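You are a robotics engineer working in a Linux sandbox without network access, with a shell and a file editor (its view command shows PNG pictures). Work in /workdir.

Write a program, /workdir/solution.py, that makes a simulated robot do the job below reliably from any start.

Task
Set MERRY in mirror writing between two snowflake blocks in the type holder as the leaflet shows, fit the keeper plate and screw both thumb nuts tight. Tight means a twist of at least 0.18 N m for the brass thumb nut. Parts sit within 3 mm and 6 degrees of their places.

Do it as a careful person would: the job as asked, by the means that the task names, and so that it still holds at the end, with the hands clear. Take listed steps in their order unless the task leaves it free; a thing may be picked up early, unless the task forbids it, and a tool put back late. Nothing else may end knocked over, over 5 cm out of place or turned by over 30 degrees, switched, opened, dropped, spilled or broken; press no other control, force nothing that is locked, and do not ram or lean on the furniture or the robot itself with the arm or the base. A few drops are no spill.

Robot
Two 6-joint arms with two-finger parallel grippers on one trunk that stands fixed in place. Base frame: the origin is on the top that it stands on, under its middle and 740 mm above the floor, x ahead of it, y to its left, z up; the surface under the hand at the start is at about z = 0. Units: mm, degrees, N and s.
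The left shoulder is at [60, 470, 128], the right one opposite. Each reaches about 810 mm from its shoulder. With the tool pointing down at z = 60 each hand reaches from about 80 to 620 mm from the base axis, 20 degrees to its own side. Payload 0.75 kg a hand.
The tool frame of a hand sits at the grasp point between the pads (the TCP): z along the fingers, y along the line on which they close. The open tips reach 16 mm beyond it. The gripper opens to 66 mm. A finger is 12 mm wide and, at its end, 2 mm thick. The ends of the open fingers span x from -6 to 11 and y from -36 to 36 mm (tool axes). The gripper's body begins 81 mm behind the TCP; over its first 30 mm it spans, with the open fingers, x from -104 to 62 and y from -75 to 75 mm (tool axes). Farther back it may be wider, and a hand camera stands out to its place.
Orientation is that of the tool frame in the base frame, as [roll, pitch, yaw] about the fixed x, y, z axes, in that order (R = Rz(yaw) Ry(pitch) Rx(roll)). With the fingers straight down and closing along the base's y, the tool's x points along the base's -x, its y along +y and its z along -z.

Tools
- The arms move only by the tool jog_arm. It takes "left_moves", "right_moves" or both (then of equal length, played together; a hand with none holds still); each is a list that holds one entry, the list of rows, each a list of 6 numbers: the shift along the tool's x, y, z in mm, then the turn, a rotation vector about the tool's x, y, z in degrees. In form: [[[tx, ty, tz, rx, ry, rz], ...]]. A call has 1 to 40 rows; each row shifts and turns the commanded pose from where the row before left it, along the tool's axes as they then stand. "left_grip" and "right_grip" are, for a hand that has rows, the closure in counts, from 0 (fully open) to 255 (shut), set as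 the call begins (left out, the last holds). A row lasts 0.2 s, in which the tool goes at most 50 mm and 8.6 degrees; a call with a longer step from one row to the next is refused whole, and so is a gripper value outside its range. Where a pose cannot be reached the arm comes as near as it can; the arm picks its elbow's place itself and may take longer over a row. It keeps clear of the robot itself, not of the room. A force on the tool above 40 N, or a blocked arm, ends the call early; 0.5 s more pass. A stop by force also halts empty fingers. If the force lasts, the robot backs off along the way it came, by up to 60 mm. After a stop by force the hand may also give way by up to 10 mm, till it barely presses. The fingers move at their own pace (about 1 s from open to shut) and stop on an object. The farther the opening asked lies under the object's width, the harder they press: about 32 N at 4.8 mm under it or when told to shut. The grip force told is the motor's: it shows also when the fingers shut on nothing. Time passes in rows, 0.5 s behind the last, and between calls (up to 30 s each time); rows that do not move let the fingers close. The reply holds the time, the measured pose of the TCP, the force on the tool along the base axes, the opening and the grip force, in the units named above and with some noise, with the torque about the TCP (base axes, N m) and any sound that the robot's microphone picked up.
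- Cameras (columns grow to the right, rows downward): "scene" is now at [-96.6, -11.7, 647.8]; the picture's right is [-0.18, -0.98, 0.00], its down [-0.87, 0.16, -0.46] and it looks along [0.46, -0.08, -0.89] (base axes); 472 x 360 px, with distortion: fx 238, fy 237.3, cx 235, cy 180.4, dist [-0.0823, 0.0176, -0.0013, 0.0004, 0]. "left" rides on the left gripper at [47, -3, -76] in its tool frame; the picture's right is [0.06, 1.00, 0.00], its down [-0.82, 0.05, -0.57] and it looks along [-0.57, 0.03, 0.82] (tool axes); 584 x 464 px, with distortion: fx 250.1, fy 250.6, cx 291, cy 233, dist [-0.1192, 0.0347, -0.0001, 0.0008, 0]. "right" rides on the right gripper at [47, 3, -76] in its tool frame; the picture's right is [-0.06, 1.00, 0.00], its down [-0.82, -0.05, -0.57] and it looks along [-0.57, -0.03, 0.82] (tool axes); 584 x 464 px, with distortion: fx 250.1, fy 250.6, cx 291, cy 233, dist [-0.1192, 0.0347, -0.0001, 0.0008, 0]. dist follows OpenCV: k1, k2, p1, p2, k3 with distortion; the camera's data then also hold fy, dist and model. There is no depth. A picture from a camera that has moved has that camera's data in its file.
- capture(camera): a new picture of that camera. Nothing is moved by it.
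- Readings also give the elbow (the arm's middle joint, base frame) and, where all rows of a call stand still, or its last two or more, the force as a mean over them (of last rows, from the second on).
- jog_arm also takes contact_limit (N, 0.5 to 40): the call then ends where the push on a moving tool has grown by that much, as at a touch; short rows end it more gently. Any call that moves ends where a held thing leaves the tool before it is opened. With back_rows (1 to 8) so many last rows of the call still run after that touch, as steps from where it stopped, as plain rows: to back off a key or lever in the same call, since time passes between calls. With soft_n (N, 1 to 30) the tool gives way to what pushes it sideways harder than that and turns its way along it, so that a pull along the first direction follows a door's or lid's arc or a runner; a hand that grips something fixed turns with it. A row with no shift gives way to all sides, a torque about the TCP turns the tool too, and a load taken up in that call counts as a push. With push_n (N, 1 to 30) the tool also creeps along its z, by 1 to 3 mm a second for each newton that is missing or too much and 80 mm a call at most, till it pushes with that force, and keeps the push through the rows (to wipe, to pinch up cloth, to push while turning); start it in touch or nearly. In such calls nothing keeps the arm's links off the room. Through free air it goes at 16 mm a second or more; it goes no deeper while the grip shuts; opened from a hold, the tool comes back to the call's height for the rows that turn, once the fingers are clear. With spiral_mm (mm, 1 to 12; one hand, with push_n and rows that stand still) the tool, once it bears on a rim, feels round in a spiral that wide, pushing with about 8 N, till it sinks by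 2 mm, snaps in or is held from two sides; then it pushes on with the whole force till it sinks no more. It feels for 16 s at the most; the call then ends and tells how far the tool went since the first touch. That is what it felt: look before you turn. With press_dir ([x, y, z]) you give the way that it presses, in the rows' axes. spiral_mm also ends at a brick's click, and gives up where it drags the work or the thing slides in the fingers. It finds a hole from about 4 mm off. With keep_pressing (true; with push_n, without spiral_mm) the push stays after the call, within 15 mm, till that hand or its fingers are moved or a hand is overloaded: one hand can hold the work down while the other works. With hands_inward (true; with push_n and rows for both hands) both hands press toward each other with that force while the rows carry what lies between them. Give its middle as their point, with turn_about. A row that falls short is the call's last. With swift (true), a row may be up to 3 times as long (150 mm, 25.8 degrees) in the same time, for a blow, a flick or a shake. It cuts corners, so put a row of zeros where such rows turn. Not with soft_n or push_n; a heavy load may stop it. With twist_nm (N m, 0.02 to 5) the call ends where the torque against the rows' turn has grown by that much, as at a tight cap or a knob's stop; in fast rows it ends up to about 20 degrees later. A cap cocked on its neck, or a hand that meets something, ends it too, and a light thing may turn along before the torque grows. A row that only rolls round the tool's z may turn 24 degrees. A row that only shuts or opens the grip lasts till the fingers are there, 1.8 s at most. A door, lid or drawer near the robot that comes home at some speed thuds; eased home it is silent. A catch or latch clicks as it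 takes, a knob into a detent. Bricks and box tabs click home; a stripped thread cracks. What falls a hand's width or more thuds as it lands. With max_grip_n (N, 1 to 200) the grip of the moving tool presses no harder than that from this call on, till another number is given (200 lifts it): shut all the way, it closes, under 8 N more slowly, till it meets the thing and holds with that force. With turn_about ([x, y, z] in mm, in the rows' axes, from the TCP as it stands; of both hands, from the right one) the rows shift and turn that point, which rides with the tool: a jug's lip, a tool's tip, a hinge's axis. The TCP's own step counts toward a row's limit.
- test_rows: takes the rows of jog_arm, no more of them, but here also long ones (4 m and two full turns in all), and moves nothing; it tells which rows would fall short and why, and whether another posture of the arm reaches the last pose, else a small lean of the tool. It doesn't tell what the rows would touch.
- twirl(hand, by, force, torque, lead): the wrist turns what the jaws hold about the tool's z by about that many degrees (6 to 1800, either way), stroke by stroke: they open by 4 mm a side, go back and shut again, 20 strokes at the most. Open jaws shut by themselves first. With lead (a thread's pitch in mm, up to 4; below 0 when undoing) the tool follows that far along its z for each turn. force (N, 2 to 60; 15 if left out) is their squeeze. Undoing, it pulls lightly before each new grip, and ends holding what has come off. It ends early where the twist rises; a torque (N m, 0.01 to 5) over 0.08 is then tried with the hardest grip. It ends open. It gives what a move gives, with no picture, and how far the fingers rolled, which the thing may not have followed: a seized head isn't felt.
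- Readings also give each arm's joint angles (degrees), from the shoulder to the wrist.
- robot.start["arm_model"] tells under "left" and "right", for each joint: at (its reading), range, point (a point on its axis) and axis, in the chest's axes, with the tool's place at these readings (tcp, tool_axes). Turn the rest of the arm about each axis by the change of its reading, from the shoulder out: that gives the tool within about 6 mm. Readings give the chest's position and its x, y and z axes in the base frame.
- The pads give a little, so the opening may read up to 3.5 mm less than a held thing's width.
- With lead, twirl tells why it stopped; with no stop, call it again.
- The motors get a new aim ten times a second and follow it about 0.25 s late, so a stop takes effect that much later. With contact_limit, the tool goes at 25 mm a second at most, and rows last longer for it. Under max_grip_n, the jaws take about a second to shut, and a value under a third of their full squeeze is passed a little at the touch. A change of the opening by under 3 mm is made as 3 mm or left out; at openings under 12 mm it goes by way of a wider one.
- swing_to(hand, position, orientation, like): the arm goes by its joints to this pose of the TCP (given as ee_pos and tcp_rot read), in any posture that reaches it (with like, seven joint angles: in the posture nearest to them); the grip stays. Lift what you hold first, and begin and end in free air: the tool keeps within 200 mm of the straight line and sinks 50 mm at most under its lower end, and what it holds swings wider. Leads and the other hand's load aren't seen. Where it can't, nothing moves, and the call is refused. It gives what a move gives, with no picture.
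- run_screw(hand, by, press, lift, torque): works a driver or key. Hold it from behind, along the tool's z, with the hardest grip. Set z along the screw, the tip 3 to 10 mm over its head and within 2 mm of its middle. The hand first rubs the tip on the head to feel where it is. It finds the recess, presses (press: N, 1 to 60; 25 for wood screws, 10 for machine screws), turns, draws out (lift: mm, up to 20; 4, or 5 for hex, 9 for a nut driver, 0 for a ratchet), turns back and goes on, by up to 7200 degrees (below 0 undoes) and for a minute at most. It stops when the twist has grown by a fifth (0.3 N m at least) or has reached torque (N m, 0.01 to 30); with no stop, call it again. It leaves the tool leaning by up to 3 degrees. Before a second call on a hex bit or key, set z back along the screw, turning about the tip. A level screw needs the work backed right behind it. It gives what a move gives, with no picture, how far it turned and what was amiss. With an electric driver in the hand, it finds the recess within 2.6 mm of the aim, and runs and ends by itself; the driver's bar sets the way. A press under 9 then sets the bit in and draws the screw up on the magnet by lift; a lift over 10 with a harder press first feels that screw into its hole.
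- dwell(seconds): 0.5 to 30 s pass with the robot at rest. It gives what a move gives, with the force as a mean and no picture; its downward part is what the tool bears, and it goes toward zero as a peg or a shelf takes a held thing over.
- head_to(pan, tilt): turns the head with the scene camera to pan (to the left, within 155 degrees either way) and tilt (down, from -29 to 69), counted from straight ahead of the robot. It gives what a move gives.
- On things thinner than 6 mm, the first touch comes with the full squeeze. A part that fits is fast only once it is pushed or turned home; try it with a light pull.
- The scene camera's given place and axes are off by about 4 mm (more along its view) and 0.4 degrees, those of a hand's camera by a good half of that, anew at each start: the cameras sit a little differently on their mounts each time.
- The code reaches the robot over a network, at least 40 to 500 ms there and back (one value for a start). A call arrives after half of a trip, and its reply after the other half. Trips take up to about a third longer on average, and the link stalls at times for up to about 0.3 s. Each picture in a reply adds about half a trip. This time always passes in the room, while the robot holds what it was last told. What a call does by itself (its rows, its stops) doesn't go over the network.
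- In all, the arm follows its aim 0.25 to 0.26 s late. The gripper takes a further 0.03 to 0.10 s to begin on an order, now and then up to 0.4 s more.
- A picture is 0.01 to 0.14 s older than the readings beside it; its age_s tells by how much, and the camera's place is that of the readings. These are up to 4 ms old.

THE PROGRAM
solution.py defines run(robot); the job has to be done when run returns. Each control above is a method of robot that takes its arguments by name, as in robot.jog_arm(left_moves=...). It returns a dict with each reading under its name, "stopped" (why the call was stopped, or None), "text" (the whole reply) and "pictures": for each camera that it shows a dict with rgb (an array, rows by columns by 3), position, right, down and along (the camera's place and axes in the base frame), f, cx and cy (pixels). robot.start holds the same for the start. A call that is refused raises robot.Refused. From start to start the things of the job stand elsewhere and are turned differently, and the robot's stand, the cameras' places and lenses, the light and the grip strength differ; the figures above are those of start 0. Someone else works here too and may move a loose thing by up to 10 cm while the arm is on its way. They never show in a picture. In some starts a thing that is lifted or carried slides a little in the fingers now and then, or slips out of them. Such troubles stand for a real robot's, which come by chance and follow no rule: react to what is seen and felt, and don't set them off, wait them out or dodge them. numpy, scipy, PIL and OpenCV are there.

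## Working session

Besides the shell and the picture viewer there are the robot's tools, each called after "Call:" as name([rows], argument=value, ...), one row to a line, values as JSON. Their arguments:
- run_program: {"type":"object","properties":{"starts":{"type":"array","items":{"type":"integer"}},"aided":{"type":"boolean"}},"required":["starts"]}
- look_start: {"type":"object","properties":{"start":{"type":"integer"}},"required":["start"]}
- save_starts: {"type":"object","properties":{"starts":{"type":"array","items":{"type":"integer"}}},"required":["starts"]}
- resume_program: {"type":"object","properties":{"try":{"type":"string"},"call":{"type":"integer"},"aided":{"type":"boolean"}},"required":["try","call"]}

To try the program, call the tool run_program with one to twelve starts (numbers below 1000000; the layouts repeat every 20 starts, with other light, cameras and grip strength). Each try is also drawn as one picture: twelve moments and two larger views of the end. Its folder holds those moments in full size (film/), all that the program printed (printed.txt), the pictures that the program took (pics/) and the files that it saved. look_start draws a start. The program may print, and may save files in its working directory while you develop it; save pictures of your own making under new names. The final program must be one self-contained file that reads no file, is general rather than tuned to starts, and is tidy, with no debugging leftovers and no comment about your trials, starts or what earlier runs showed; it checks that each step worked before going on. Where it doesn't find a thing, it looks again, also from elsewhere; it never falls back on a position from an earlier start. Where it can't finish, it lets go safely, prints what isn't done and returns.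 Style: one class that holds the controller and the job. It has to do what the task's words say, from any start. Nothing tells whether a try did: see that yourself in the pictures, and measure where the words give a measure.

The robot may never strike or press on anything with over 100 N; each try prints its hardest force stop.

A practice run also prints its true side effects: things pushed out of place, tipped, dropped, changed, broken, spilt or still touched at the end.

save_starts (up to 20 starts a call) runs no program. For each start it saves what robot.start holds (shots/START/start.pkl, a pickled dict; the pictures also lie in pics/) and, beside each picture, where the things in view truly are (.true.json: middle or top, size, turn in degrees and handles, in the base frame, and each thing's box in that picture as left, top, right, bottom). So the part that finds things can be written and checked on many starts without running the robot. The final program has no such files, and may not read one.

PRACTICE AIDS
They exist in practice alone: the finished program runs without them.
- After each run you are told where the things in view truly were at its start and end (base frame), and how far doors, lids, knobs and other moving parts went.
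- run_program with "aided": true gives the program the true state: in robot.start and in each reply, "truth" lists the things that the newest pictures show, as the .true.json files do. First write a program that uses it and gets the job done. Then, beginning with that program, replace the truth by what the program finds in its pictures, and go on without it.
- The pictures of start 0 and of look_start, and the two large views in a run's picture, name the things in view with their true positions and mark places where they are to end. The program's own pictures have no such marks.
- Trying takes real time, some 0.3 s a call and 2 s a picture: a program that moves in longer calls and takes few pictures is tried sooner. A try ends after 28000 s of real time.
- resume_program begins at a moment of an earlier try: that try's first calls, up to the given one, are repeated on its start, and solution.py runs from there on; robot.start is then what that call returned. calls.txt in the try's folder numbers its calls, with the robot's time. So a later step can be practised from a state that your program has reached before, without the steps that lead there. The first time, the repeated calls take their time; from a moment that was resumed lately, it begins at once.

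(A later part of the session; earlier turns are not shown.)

Call:
run_program(starts=[76,77,78,79,80,81,82,83,84,85,86,87])

```text
start 76: the program ran to its end; ended at 1003 s after 563 calls; force stops 0; side effects: none; picture: runs/034_start76/film.png
truly, at the start (base frame, mm): snowflake type block middle [290.0, 138.0, 20.0], turned 96.0 degrees; letter m type block middle [171.0, 206.0, 20.0], turned -81.0 degrees; letter e type block middle [358.0, 206.0, 20.0], turned -96.0 degrees; letter r type block middle [164.0, 96.0, 20.0], turned -90.0 degrees; letter r type block middle [350.0, 148.0, 20.0], turned -90.0 degrees; letter y type block middle [226.0, 200.0, 20.0], turned -90.0 degrees; snowflake type block middle [164.0, 148.0, 20.0], turned -90.0 degrees; keeper plate middle [355.0, -100.0, 23.0], turned -90.0 degrees; brass thumb nut middle [280.0, -275.0, 16.0], turned -90.0 degrees; brass thumb nut middle [210.0, -275.0, 16.0], turned -90.0 degrees; leaflet middle [519.0, -102.0, 133.0], turned -91.0 degrees; iron type holder middle [250.0, -60.0, 26.0], turned -90.0 degrees; type project board middle [250.0, -60.0, 10.0], turned -90.0 degrees; letter n type block middle [288.0, 200.0, 20.0], turned -90.0 degrees; letter l type block middle [226.0, 148.0, 20.0], turned -90.0 degrees
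truly, at the end (base frame, mm): snowflake type block middle [249.0, -126.0, 25.0], turned 90.0 degrees; letter m type block middle [249.0, -104.0, 25.0], turned -90.0 degrees; letter e type block middle [249.0, -82.0, 25.0], turned -90.0 degrees; letter r type block middle [249.0, -60.0, 25.0], turned -90.0 degrees; letter r type block middle [249.0, -38.0, 25.0], turned -90.0 degrees; letter y type block middle [249.0, -16.0, 25.0], turned -90.0 degrees; snowflake type block middle [249.0, 6.0, 25.0], turned -90.0 degrees; keeper plate middle [249.0, -58.0, 22.0], turned -90.0 degrees; brass thumb nut middle [249.0, -171.0, 32.0], turned -174.0 degrees; brass thumb nut middle [249.0, 53.0, 32.0], turned -118.0 degrees; letter n type block middle [287.0, 200.0, 20.0], turned -90.0 degrees; tin middle [125.0, -655.0, 12.0], turned -90.0 degrees; letter l type block middle [225.0, 148.0, 20.0], turned -90.0 degrees; snowman middle [30.0, -650.0, 31.0], turned -90.0 degrees; leaflet middle [519.0, -102.0, 133.0], turned -91.0 degrees; iron type holder middle [249.0, -59.0, 26.0], turned -90.0 degrees
Trouble: the snowflake is no longer where it was seen
Done.

start 77: the program ran to its end; ended at 861 s after 506 calls; force stops 0; side effects: none; picture: runs/034_start77/film.png
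truly, at the start (base frame, mm): snowflake type block middle [287.0, 158.0, 20.0], turned -45.0 degrees; letter m type block middle [164.0, 200.0, 20.0], turned -90.0 degrees; letter e type block middle [350.0, 200.0, 20.0], turned -90.0 degrees; letter r type block middle [164.0, 96.0, 20.0], turned -90.0 degrees; letter r type block middle [350.0, 148.0, 20.0], turned -90.0 degrees; letter y type block middle [226.0, 200.0, 20.0], turned -90.0 degrees; snowflake type block middle [164.0, 148.0, 20.0], turned -90.0 degrees; keeper plate middle [355.0, -100.0, 23.0], turned -90.0 degrees; brass thumb nut middle [280.0, -275.0, 16.0], turned -90.0 degrees; brass thumb nut middle [210.0, -275.0, 16.0], turned -90.0 degrees; iron type holder middle [250.0, -60.0, 26.0], turned -90.0 degrees; type project board middle [250.0, -60.0, 10.0], turned -90.0 degrees; leaflet middle [521.0, -29.0, 133.0], turned -87.0 degrees; letter n type block middle [288.0, 200.0, 20.0], turned -90.0 degrees; letter l type block middle [226.0, 148.0, 20.0], turned -90.0 degrees
truly, at the end (base frame, mm): snowflake type block middle [248.0, -127.0, 25.0], turned -90.0 degrees; letter m type block middle [248.0, -105.0, 25.0], turned -90.0 degrees; letter e type block middle [248.0, -83.0, 25.0], turned -90.0 degrees; letter r type block middle [248.0, -61.0, 25.0], turned -90.0 degrees; letter r type block middle [249.0, -39.0, 25.0], turned -90.0 degrees; letter y type block middle [249.0, -17.0, 25.0], turned -90.0 degrees; snowflake type block middle [249.0, 5.0, 25.0], turned -90.0 degrees; keeper plate middle [248.0, -59.0, 22.0], turned -91.0 degrees; brass thumb nut middle [248.0, -172.0, 32.0], turned -178.0 degrees; brass thumb nut middle [249.0, 52.0, 32.0], turned -128.0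 degrees; letter n type block middle [287.0, 199.0, 20.0], turned -90.0 degrees; tin middle [125.0, -655.0, 12.0], turned -90.0 degrees; letter l type block middle [225.0, 147.0, 20.0], turned -90.0 degrees; snowman middle [30.0, -650.0, 31.0], turned -90.0 degrees; iron type holder middle [248.0, -60.0, 26.0], turned -90.0 degrees; type project board middle [249.0, -61.0, 10.0], turned -90.0 degrees
Trouble: the M is no longer where it was seen
Done.

start 78: the program ran to its end; ended at 929 s after 540 calls; force stops 0; side effects: none; picture: runs/034_start78/film.png
truly, at the start (base frame, mm): snowflake type block middle [388.0, 198.0, 20.0], turned -90.0 degrees; letter m type block middle [264.0, 250.0, 20.0], turned -90.0 degrees; letter e type block middle [450.0, 250.0, 20.0], turned -90.0 degrees; letter r type block middle [264.0, 146.0, 20.0], turned -90.0 degrees; letter r type block middle [450.0, 198.0, 20.0], turned -90.0 degrees; letter y type block middle [326.0, 250.0, 20.0], turned -90.0 degrees; snowflake type block middle [279.0, 191.0, 20.0], turned 171.0 degrees; keeper plate middle [455.0, -50.0, 23.0], turned -90.0 degrees; brass thumb nut middle [380.0, -225.0, 16.0], turned -90.0 degrees; brass thumb nut middle [310.0, -225.0, 16.0], turned -90.0 degrees; letter l type block middle [326.0, 198.0, 20.0], turned -90.0 degrees; letter n type block middle [388.0, 250.0, 20.0], turned -90.0 degrees; iron type holder middle [350.0, -10.0, 26.0], turned -90.0 degrees; tin middle [225.0, -605.0, 12.0], turned -90.0 degrees; type project board middle [350.0, -10.0, 10.0], turned -90.0 degrees; snowman middle [130.0, -600.0, 31.0], turned -90.0 degrees
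truly, at the end (base frame, mm): snowflake type block middle [350.0, -75.0, 25.0], turned -90.0 degrees; letter m type block middle [350.0, -54.0, 25.0], turned -90.0 degrees; letter e type block middle [350.0, -32.0, 25.0], turned -90.0 degrees; letter r type block middle [350.0, -10.0, 25.0], turned -90.0 degrees; letter r type block middle [350.0, 12.0, 25.0], turned -90.0 degrees; letter y type block middle [350.0, 34.0, 25.0], turned -90.0 degrees; snowflake type block middle [350.0, 57.0, 25.0], turned 90.0 degrees; keeper plate middle [351.0, -9.0, 22.0], turned -90.0 degrees; brass thumb nut middle [349.0, -121.0, 32.0], turned -174.0 degrees; brass thumb nut middle [350.0, 103.0, 32.0], turned -119.0 degrees; tin middle [225.0, -605.0, 12.0], turned -90.0 degrees; letter n type block middle [388.0, 250.0, 20.0], turned -90.0 degrees; snowman middle [130.0, -600.0, 31.0], turned -90.0 degrees; letter l type block middle [326.0, 198.0, 20.0], turned -90.0 degrees; cube middle [35.0, -605.0, 18.0], turned -78.0 degrees
Done.

start 79: the program ran to its end; ended at 855 s after 506 calls; force stops 0; side effects: none; picture: runs/034_start79/film.png
truly, at the start (base frame, mm): snowflake type block middle [288.0, 148.0, 20.0], turned -90.0 degrees; letter m type block middle [164.0, 200.0, 20.0], turned -90.0 degrees; letter e type block middle [350.0, 200.0, 20.0], turned -90.0 degrees; letter r type block middle [164.0, 96.0, 20.0], turned -90.0 degrees; letter r type block middle [350.0, 148.0, 20.0], turned -90.0 degrees; letter y type block middle [226.0, 200.0, 20.0], turned -90.0 degrees; snowflake type block middle [164.0, 148.0, 20.0], turned -90.0 degrees; keeper plate middle [355.0, -100.0, 23.0], turned -90.0 degrees; brass thumb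 nut middle [280.0, -275.0, 16.0], turned -90.0 degrees; brass thumb nut middle [215.0, -294.0, 16.0], turned 5.0 degrees; leaflet middle [527.0, -69.0, 133.0], turned -92.0 degrees; iron type holder middle [250.0, -60.0, 26.0], turned -90.0 degrees; type project board middle [250.0, -60.0, 10.0], turned -90.0 degrees; letter n type block middle [288.0, 200.0, 20.0], turned -90.0 degrees; letter l type block middle [226.0, 148.0, 20.0], turned -90.0 degrees
truly, at the end (base frame, mm): snowflake type block middle [248.0, -126.0, 25.0], turned -90.0 degrees; letter m type block middle [248.0, -104.0, 25.0], turned -90.0 degrees; letter e type block middle [248.0, -82.0, 25.0], turned -90.0 degrees; letter r type block middle [248.0, -60.0, 25.0], turned -90.0 degrees; letter r type block middle [248.0, -38.0, 25.0], turned -90.0 degrees; letter y type block middle [248.0, -17.0, 25.0], turned -90.0 degrees; snowflake type block middle [248.0, 6.0, 25.0], turned -90.0 degrees; keeper plate middle [248.0, -59.0, 22.0], turned -91.0 degrees; brass thumb nut middle [248.0, -172.0, 32.0], turned -175.0 degrees; brass thumb nut middle [248.0, 52.0, 32.0], turned -14.0 degrees; letter n type block middle [287.0, 200.0, 20.0], turned -90.0 degrees; tin middle [125.0, -655.0, 12.0], turned -90.0 degrees; letter l type block middle [225.0, 148.0, 20.0], turned -90.0 degrees; snowman middle [30.0, -650.0, 31.0], turned -90.0 degrees; iron type holder middle [248.0, -60.0, 26.0], turned -90.0 degrees; type project board middle [249.0, -60.0, 10.0], turned -90.0 degrees
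Done.

start 80: the program ran to its end; ended at 855 s after 568 calls; force stops 0; side effects: none; picture: runs/034_start80/film.png
truly, at the start (base frame, mm): snowflake type block middle [283.0, 135.0, 20.0], turned -105.0 degrees; letter m type block middle [164.0, 200.0, 20.0], turned -90.0 degrees; letter e type block middle [350.0, 200.0, 20.0], turned -90.0 degrees; letter r type block middle [181.0, 101.0, 20.0], turned -117.0 degrees; letter r type block middle [350.0, 148.0, 20.0], turned -90.0 degrees; letter y type block middle [226.0, 200.0, 20.0], turned -90.0 degrees; snowflake type block middle [164.0, 148.0, 20.0], turned -90.0 degrees; keeper plate middle [355.0, -100.0, 23.0], turned -90.0 degrees; brass thumb nut middle [280.0, -275.0, 16.0], turned -90.0 degrees; brass thumb nut middle [223.0, -258.0, 16.0], turned -100.0 degrees; letter n type block middle [288.0, 200.0, 20.0], turned -90.0 degrees; iron type holder middle [250.0, -60.0, 26.0], turned -90.0 degrees; type project board middle [250.0, -60.0, 10.0], turned -90.0 degrees; letter l type block middle [226.0, 148.0, 20.0], turned -90.0 degrees; leaflet middle [531.0, -83.0, 133.0], turned -91.0 degrees
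truly, at the end (base frame, mm): snowflake type block middle [249.0, -126.0, 25.0], turned -90.0 degrees; letter m type block middle [249.0, -104.0, 25.0], turned -90.0 degrees; letter e type block middle [249.0, -82.0, 25.0], turned -90.0 degrees; letter r type block middle [250.0, -61.0, 25.0], turned -90.0 degrees; letter r type block middle [250.0, -39.0, 25.0], turned -90.0 degrees; letter y type block middle [250.0, -17.0, 25.0], turned -90.0 degrees; snowflake type block middle [250.0, 5.0, 25.0], turned -90.0 degrees; keeper plate middle [250.0, -61.0, 22.0], turned -90.0 degrees; brass thumb nut middle [249.0, 52.0, 32.0], turned -120.0 degrees; brass thumb nut middle [249.0, -172.0, 32.0], turned 178.0 degrees; letter n type block middle [288.0, 200.0, 20.0], turned -90.0 degrees; tin middle [125.0, -655.0, 12.0], turned -90.0 degrees; letter l type block middle [226.0, 148.0, 20.0], turned -90.0 degrees; snowman middle [30.0, -650.0, 31.0], turned -90.0 degrees; iron type holder middle [249.0, -60.0, 26.0], turned -90.0 degrees; type project board middle [250.0, -60.0, 10.0], turned -90.0 degrees
Done.

start 81: the program ran to its end; ended at 900 s after 548 calls; force stops 0; side effects: none; picture: runs/034_start81/film.png
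truly, at the start (base frame, mm): snowflake type block middle [388.0, 198.0, 20.0], turned -90.0 degrees; letter m type block middle [264.0, 250.0, 20.0], turned -90.0 degrees; letter e type block middle [435.0, 257.0, 20.0], turned -13.0 degrees; letter r type block middle [264.0, 146.0, 20.0], turned -90.0 degrees; letter r type block middle [450.0, 198.0, 20.0], turned -90.0 degrees; letter y type block middle [326.0, 250.0, 20.0], turned -90.0 degrees; snowflake type block middle [264.0, 198.0, 20.0], turned -90.0 degrees; keeper plate middle [455.0, -50.0, 23.0], turned -90.0 degrees; brass thumb nut middle [380.0, -225.0, 16.0], turned -90.0 degrees; brass thumb nut middle [310.0, -225.0, 16.0], turned -90.0 degrees; letter n type block middle [388.0, 250.0, 20.0], turned -90.0 degrees; letter l type block middle [326.0, 198.0, 20.0], turned -90.0 degrees; iron type holder middle [350.0, -10.0, 26.0], turned -90.0 degrees; type project board middle [350.0, -10.0, 10.0], turned -90.0 degrees
truly, at the end (base frame, mm): snowflake type block middle [349.0, -75.0, 25.0], turned -90.0 degrees; letter m type block middle [349.0, -53.0, 25.0], turned -90.0 degrees; letter e type block middle [349.0, -31.0, 25.0], turned -90.0 degrees; letter r type block middle [349.0, -9.0, 25.0], turned -90.0 degrees; letter r type block middle [349.0, 12.0, 25.0], turned -90.0 degrees; letter y type block middle [349.0, 34.0, 25.0], turned -90.0 degrees; snowflake type block middle [349.0, 57.0, 25.0], turned -90.0 degrees; keeper plate middle [350.0, -9.0, 22.0], turned -90.0 degrees; brass thumb nut middle [349.0, -121.0, 32.0], turned -176.0 degrees; brass thumb nut middle [349.0, 103.0, 32.0], turned -158.0 degrees; tin middle [225.0, -605.0, 12.0], turned -90.0 degrees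; letter n type block middle [388.0, 251.0, 20.0], turned -90.0 degrees; snowman middle [130.0, -600.0, 31.0], turned -90.0 degrees; letter l type block middle [326.0, 199.0, 20.0], turned -90.0 degrees; cube middle [35.0, -605.0, 18.0], turned -78.0 degrees
Trouble: the thumb nut is no longer where it was seen
Done.

start 82: the program ran to its end; ended at 813 s after 504 calls; force stops 0; side effects: none; picture: runs/034_start82/film.png
truly, at the start (base frame, mm): snowflake type block middle [291.0, 158.0, 20.0], turned -131.0 degrees; letter m type block middle [176.0, 214.0, 20.0], turned 123.0 degrees; letter e type block middle [350.0, 200.0, 20.0], turned -90.0 degrees; letter r type block middle [164.0, 96.0, 20.0], turned -90.0 degrees; letter r type block middle [350.0, 148.0, 20.0], turned -90.0 degrees; letter y type block middle [226.0, 200.0, 20.0], turned -90.0 degrees; snowflake type block middle [178.0, 142.0, 20.0], turned 17.0 degrees; keeper plate middle [355.0, -100.0, 23.0], turned -90.0 degrees; brass thumb nut middle [280.0, -275.0, 16.0], turned -90.0 degrees; brass thumb nut middle [210.0, -275.0, 16.0], turned -90.0 degrees; letter n type block middle [288.0, 200.0, 20.0], turned -90.0 degrees; iron type holder middle [250.0, -60.0, 26.0], turned -90.0 degrees; letter l type block middle [226.0, 148.0, 20.0], turned -90.0 degrees; type project board middle [250.0, -60.0, 10.0], turned -90.0 degrees; leaflet middle [519.0, 9.0, 133.0], turned -88.0 degrees
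truly, at the end (base frame, mm): snowflake type block middle [250.0, 6.0, 25.0], turned -90.0 degrees; letter m type block middle [249.0, -104.0, 25.0], turned -90.0 degrees; letter e type block middle [250.0, -82.0, 25.0], turned -90.0 degrees; letter r type block middle [250.0, -60.0, 25.0], turned -90.0 degrees; letter r type block middle [250.0, -39.0, 25.0], turned -90.0 degrees; letter y type block middle [250.0, -17.0, 25.0], turned -90.0 degrees; snowflake type block middle [249.0, -126.0, 25.0], turned 90.0 degrees; keeper plate middle [250.0, -59.0, 22.0], turned -90.0 degrees; brass thumb nut middle [249.0, -172.0, 32.0], turned -175.0 degrees; brass thumb nut middle [250.0, 52.0, 32.0], turned -104.0 degrees; letter n type block middle [287.0, 200.0, 20.0], turned -90.0 degrees; tin middle [125.0, -655.0, 12.0], turned -90.0 degrees; letter l type block middle [226.0, 148.0, 20.0], turned -90.0 degrees; snowman middle [30.0, -650.0, 31.0], turned -90.0 degrees; iron type holder middle [249.0, -60.0, 26.0], turned -90.0 degrees; type project board middle [250.0, -60.0, 10.0], turned -90.0 degrees
Done.

start 83: the program ran to its end; ended at 890 s after 569 calls; force stops 0; side effects: none; picture: runs/034_start83/film.png
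truly, at the start (base frame, mm): snowflake type block middle [288.0, 148.0, 20.0], turned -90.0 degrees; letter m type block middle [164.0, 200.0, 20.0], turned -90.0 degrees; letter e type block middle [350.0, 200.0, 20.0], turned -90.0 degrees; letter r type block middle [164.0, 96.0, 20.0], turned -90.0 degrees; letter r type block middle [350.0, 148.0, 20.0], turned -90.0 degrees; letter y type block middle [215.0, 202.0, 20.0], turned 28.0 degrees; snowflake type block middle [164.0, 148.0, 20.0], turned -90.0 degrees; keeper plate middle [355.0, -100.0, 23.0], turned -90.0 degrees; brass thumb nut middle [280.0, -275.0, 16.0], turned -90.0 degrees; brass thumb nut middle [210.0, -275.0, 16.0], turned -90.0 degrees; leaflet middle [515.0, -108.0, 133.0], turned -89.0 degrees; iron type holder middle [250.0, -60.0, 26.0], turned -90.0 degrees; letter n type block middle [288.0, 200.0, 20.0], turned -90.0 degrees; type project board middle [250.0, -60.0, 10.0], turned -90.0 degrees; letter l type block middle [226.0, 148.0, 20.0], turned -90.0 degrees
truly, at the end (base frame, mm): snowflake type block middle [249.0, -126.0, 25.0], turned -90.0 degrees; letter m type block middle [249.0, -104.0, 25.0], turned -90.0 degrees; letter e type block middle [249.0, -82.0, 25.0], turned -90.0 degrees; letter r type block middle [249.0, -61.0, 25.0], turned -90.0 degrees; letter r type block middle [249.0, -39.0, 25.0], turned -90.0 degrees; letter y type block middle [249.0, -17.0, 25.0], turned -90.0 degrees; snowflake type block middle [250.0, 6.0, 25.0], turned -90.0 degrees; keeper plate middle [250.0, -60.0, 22.0], turned -90.0 degrees; brass thumb nut middle [249.0, -172.0, 32.0], turned -179.0 degrees; brass thumb nut middle [249.0, 52.0, 32.0], turned -114.0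 degrees; letter n type block middle [288.0, 200.0, 20.0], turned -90.0 degrees; tin middle [125.0, -655.0, 12.0], turned -90.0 degrees; letter l type block middle [226.0, 148.0, 20.0], turned -90.0 degrees; snowman middle [30.0, -650.0, 31.0], turned -90.0 degrees; leaflet middle [515.0, -108.0, 133.0], turned -89.0 degrees; iron type holder middle [249.0, -60.0, 26.0], turned -90.0 degrees
Done.

start 84: the program ran to its end; ended at 1020 s after 530 calls; force stops 0; side effects: none; picture: runs/034_start84/film.png
truly, at the start (base frame, mm): snowflake type block middle [288.0, 148.0, 20.0], turned -90.0 degrees; letter m type block middle [164.0, 200.0, 20.0], turned -90.0 degrees; letter e type block middle [350.0, 200.0, 20.0], turned -90.0 degrees; letter r type block middle [164.0, 96.0, 20.0], turned -90.0 degrees; letter r type block middle [350.0, 148.0, 20.0], turned -90.0 degrees; letter y type block middle [226.0, 200.0, 20.0], turned -90.0 degrees; snowflake type block middle [173.0, 161.0, 20.0], turned 108.0 degrees; keeper plate middle [355.0, -100.0, 23.0], turned -90.0 degrees; brass thumb nut middle [280.0, -275.0, 16.0], turned -90.0 degrees; brass thumb nut middle [191.0, -295.0, 16.0], turned -122.0 degrees; iron type holder middle [250.0, -60.0, 26.0], turned -90.0 degrees; leaflet middle [526.0, -132.0, 133.0], turned -89.0 degrees; type project board middle [250.0, -60.0, 10.0], turned -90.0 degrees; letter n type block middle [288.0, 200.0, 20.0], turned -90.0 degrees; letter l type block middle [226.0, 148.0, 20.0], turned -90.0 degrees
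truly, at the end (base frame, mm): snowflake type block middle [249.0, -124.0, 25.0], turned -90.0 degrees; letter m type block middle [249.0, -103.0, 25.0], turned -90.0 degrees; letter e type block middle [249.0, -81.0, 25.0], turned -90.0 degrees; letter r type block middle [249.0, -59.0, 25.0], turned -90.0 degrees; letter r type block middle [249.0, -37.0, 25.0], turned -90.0 degrees; letter y type block middle [249.0, -15.0, 25.0], turned -90.0 degrees; snowflake type block middle [249.0, 8.0, 25.0], turned 90.0 degrees; keeper plate middle [249.0, -57.0, 22.0], turned -90.0 degrees; brass thumb nut middle [249.0, -170.0, 32.0], turned -174.0 degrees; brass thumb nut middle [248.0, 54.0, 32.0], turned -137.0 degrees; letter n type block middle [286.0, 202.0, 20.0], turned -90.0 degrees; tin middle [125.0, -655.0, 12.0], turned -90.0 degrees; letter l type block middle [224.0, 150.0, 20.0], turned -90.0 degrees; snowman middle [30.0, -650.0, 31.0], turned -90.0 degrees; leaflet middle [526.0, -132.0, 133.0], turned -89.0 degrees; iron type holder middle [248.0, -58.0, 26.0], turned -90.0 degrees
Trouble: the snowflake is no longer where it was seen
Done.

start 85: the program ran to its end; ended at 788 s after 530 calls; force stops 0; side effects: none; picture: runs/034_start85/film.png
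truly, at the start (base frame, mm): snowflake type block middle [288.0, 148.0, 20.0], turned -90.0 degrees; letter m type block middle [164.0, 200.0, 20.0], turned -90.0 degrees; letter e type block middle [350.0, 200.0, 20.0], turned -90.0 degrees; letter r type block middle [164.0, 96.0, 20.0], turned -90.0 degrees; letter r type block middle [350.0, 148.0, 20.0], turned -90.0 degrees; letter y type block middle [226.0, 200.0, 20.0], turned -90.0 degrees; snowflake type block middle [164.0, 148.0, 20.0], turned -90.0 degrees; keeper plate middle [355.0, -100.0, 23.0], turned -90.0 degrees; brass thumb nut middle [280.0, -275.0, 16.0], turned -90.0 degrees; brass thumb nut middle [210.0, -275.0, 16.0], turned -90.0 degrees; leaflet middle [524.0, 16.0, 133.0], turned -91.0 degrees; iron type holder middle [250.0, -60.0, 26.0], turned -90.0 degrees; type project board middle [250.0, -60.0, 10.0], turned -90.0 degrees; letter n type block middle [288.0, 200.0, 20.0], turned -90.0 degrees; letter l type block middle [226.0, 148.0, 20.0], turned -90.0 degrees
truly, at the end (base frame, mm): snowflake type block middle [249.0, -125.0, 25.0], turned -90.0 degrees; letter m type block middle [249.0, -103.0, 25.0], turned -90.0 degrees; letter e type block middle [249.0, -82.0, 25.0], turned -90.0 degrees; letter r type block middle [249.0, -60.0, 25.0], turned -90.0 degrees; letter r type block middle [249.0, -38.0, 25.0], turned -90.0 degrees; letter y type block middle [249.0, -16.0, 25.0], turned -90.0 degrees; snowflake type block middle [249.0, 6.0, 25.0], turned -90.0 degrees; keeper plate middle [249.0, -59.0, 22.0], turned -90.0 degrees; brass thumb nut middle [249.0, -171.0, 32.0], turned -180.0 degrees; brass thumb nut middle [249.0, 53.0, 32.0], turned -107.0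 degrees; letter n type block middle [287.0, 201.0, 20.0], turned -90.0 degrees; tin middle [125.0, -655.0, 12.0], turned -90.0 degrees; letter l type block middle [225.0, 149.0, 20.0], turned -90.0 degrees; snowman middle [30.0, -650.0, 31.0], turned -90.0 degrees; iron type holder middle [249.0, -59.0, 26.0], turned -90.0 degrees; type project board middle [249.0, -59.0, 10.0], turned -90.0 degrees
Done.

start 86: the program ran to its end; ended at 776 s after 519 calls; force stops 0; side effects: none; picture: runs/034_start86/film.png
truly, at the start (base frame, mm): snowflake type block middle [288.0, 148.0, 20.0], turned -90.0 degrees; letter m type block middle [164.0, 200.0, 20.0], turned -90.0 degrees; letter e type block middle [350.0, 200.0, 20.0], turned -90.0 degrees; letter r type block middle [164.0, 96.0, 20.0], turned -90.0 degrees; letter r type block middle [350.0, 148.0, 20.0], turned -90.0 degrees; letter y type block middle [226.0, 200.0, 20.0], turned -90.0 degrees; snowflake type block middle [177.0, 156.0, 20.0], turned 115.0 degrees; keeper plate middle [355.0, -100.0, 23.0], turned -90.0 degrees; brass thumb nut middle [280.0, -275.0, 16.0], turned -90.0 degrees; brass thumb nut middle [210.0, -275.0, 16.0], turned -90.0 degrees; leaflet middle [525.0, -76.0, 133.0], turned -88.0 degrees; iron type holder middle [250.0, -60.0, 26.0], turned -90.0 degrees; type project board middle [250.0, -60.0, 10.0], turned -90.0 degrees; letter l type block middle [226.0, 148.0, 20.0], turned -90.0 degrees; letter n type block middle [288.0, 200.0, 20.0], turned -90.0 degrees
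truly, at the end (base frame, mm): snowflake type block middle [249.0, -126.0, 25.0], turned -90.0 degrees; letter m type block middle [249.0, -104.0, 25.0], turned -90.0 degrees; letter e type block middle [249.0, -82.0, 25.0], turned -90.0 degrees; letter r type block middle [249.0, -60.0, 25.0], turned -90.0 degrees; letter r type block middle [249.0, -39.0, 25.0], turned -90.0 degrees; letter y type block middle [249.0, -17.0, 25.0], turned -90.0 degrees; snowflake type block middle [249.0, 6.0, 25.0], turned 90.0 degrees; keeper plate middle [249.0, -59.0, 22.0], turned -90.0 degrees; brass thumb nut middle [248.0, -172.0, 32.0], turned -177.0 degrees; brass thumb nut middle [249.0, 52.0, 32.0], turned -113.0 degrees; letter n type block middle [287.0, 200.0, 20.0], turned -90.0 degrees; tin middle [125.0, -655.0, 12.0], turned -90.0 degrees; letter l type block middle [225.0, 148.0, 20.0], turned -90.0 degrees; snowman middle [30.0, -650.0, 31.0], turned -90.0 degrees; iron type holder middle [249.0, -60.0, 26.0], turned -90.0 degrees; type project board middle [249.0, -60.0, 10.0], turned -90.0 degrees
Done.

start 87: the program ran to its end; ended at 792 s after 514 calls; force stops 0; side effects: none; picture: runs/034_start87/film.png
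truly, at the start (base frame, mm): snowflake type block middle [288.0, 148.0, 20.0], turned -90.0 degrees; letter m type block middle [164.0, 200.0, 20.0], turned -90.0 degrees; letter e type block middle [350.0, 200.0, 20.0], turned -90.0 degrees; letter r type block middle [164.0, 96.0, 20.0], turned -90.0 degrees; letter r type block middle [350.0, 148.0, 20.0], turned -90.0 degrees; letter y type block middle [226.0, 200.0, 20.0], turned -90.0 degrees; snowflake type block middle [164.0, 148.0, 20.0], turned -90.0 degrees; keeper plate middle [355.0, -100.0, 23.0], turned -90.0 degrees; brass thumb nut middle [280.0, -275.0, 16.0], turned -90.0 degrees; brass thumb nut middle [210.0, -275.0, 16.0], turned -90.0 degrees; letter n type block middle [288.0, 200.0, 20.0], turned -90.0 degrees; leaflet middle [525.0, -75.0, 133.0], turned -87.0 degrees; iron type holder middle [250.0, -60.0, 26.0], turned -90.0 degrees; type project board middle [250.0, -60.0, 10.0], turned -90.0 degrees; letter l type block middle [226.0, 148.0, 20.0], turned -90.0 degrees
truly, at the end (base frame, mm): snowflake type block middle [250.0, -126.0, 25.0], turned -90.0 degrees; letter m type block middle [250.0, -105.0, 25.0], turned -90.0 degrees; letter e type block middle [250.0, -83.0, 25.0], turned -90.0 degrees; letter r type block middle [250.0, -61.0, 25.0], turned -90.0 degrees; letter r type block middle [250.0, -39.0, 25.0], turned -90.0 degrees; letter y type block middle [250.0, -17.0, 25.0], turned -90.0 degrees; snowflake type block middle [250.0, 4.0, 25.0], turned -90.0 degrees; keeper plate middle [250.0, -60.0, 22.0], turned -90.0 degrees; brass thumb nut middle [249.0, -172.0, 32.0], turned -173.0 degrees; brass thumb nut middle [250.0, 52.0, 32.0], turned -116.0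 degrees; letter n type block middle [288.0, 200.0, 20.0], turned -90.0 degrees; tin middle [125.0, -655.0, 12.0], turned -90.0 degrees; letter l type block middle [226.0, 148.0, 20.0], turned -90.0 degrees; snowman middle [30.0, -650.0, 31.0], turned -90.0 degrees; iron type holder middle [249.0, -60.0, 26.0], turned -90.0 degrees; type project board middle [250.0, -60.0, 10.0], turned -90.0 degrees
Done.
```

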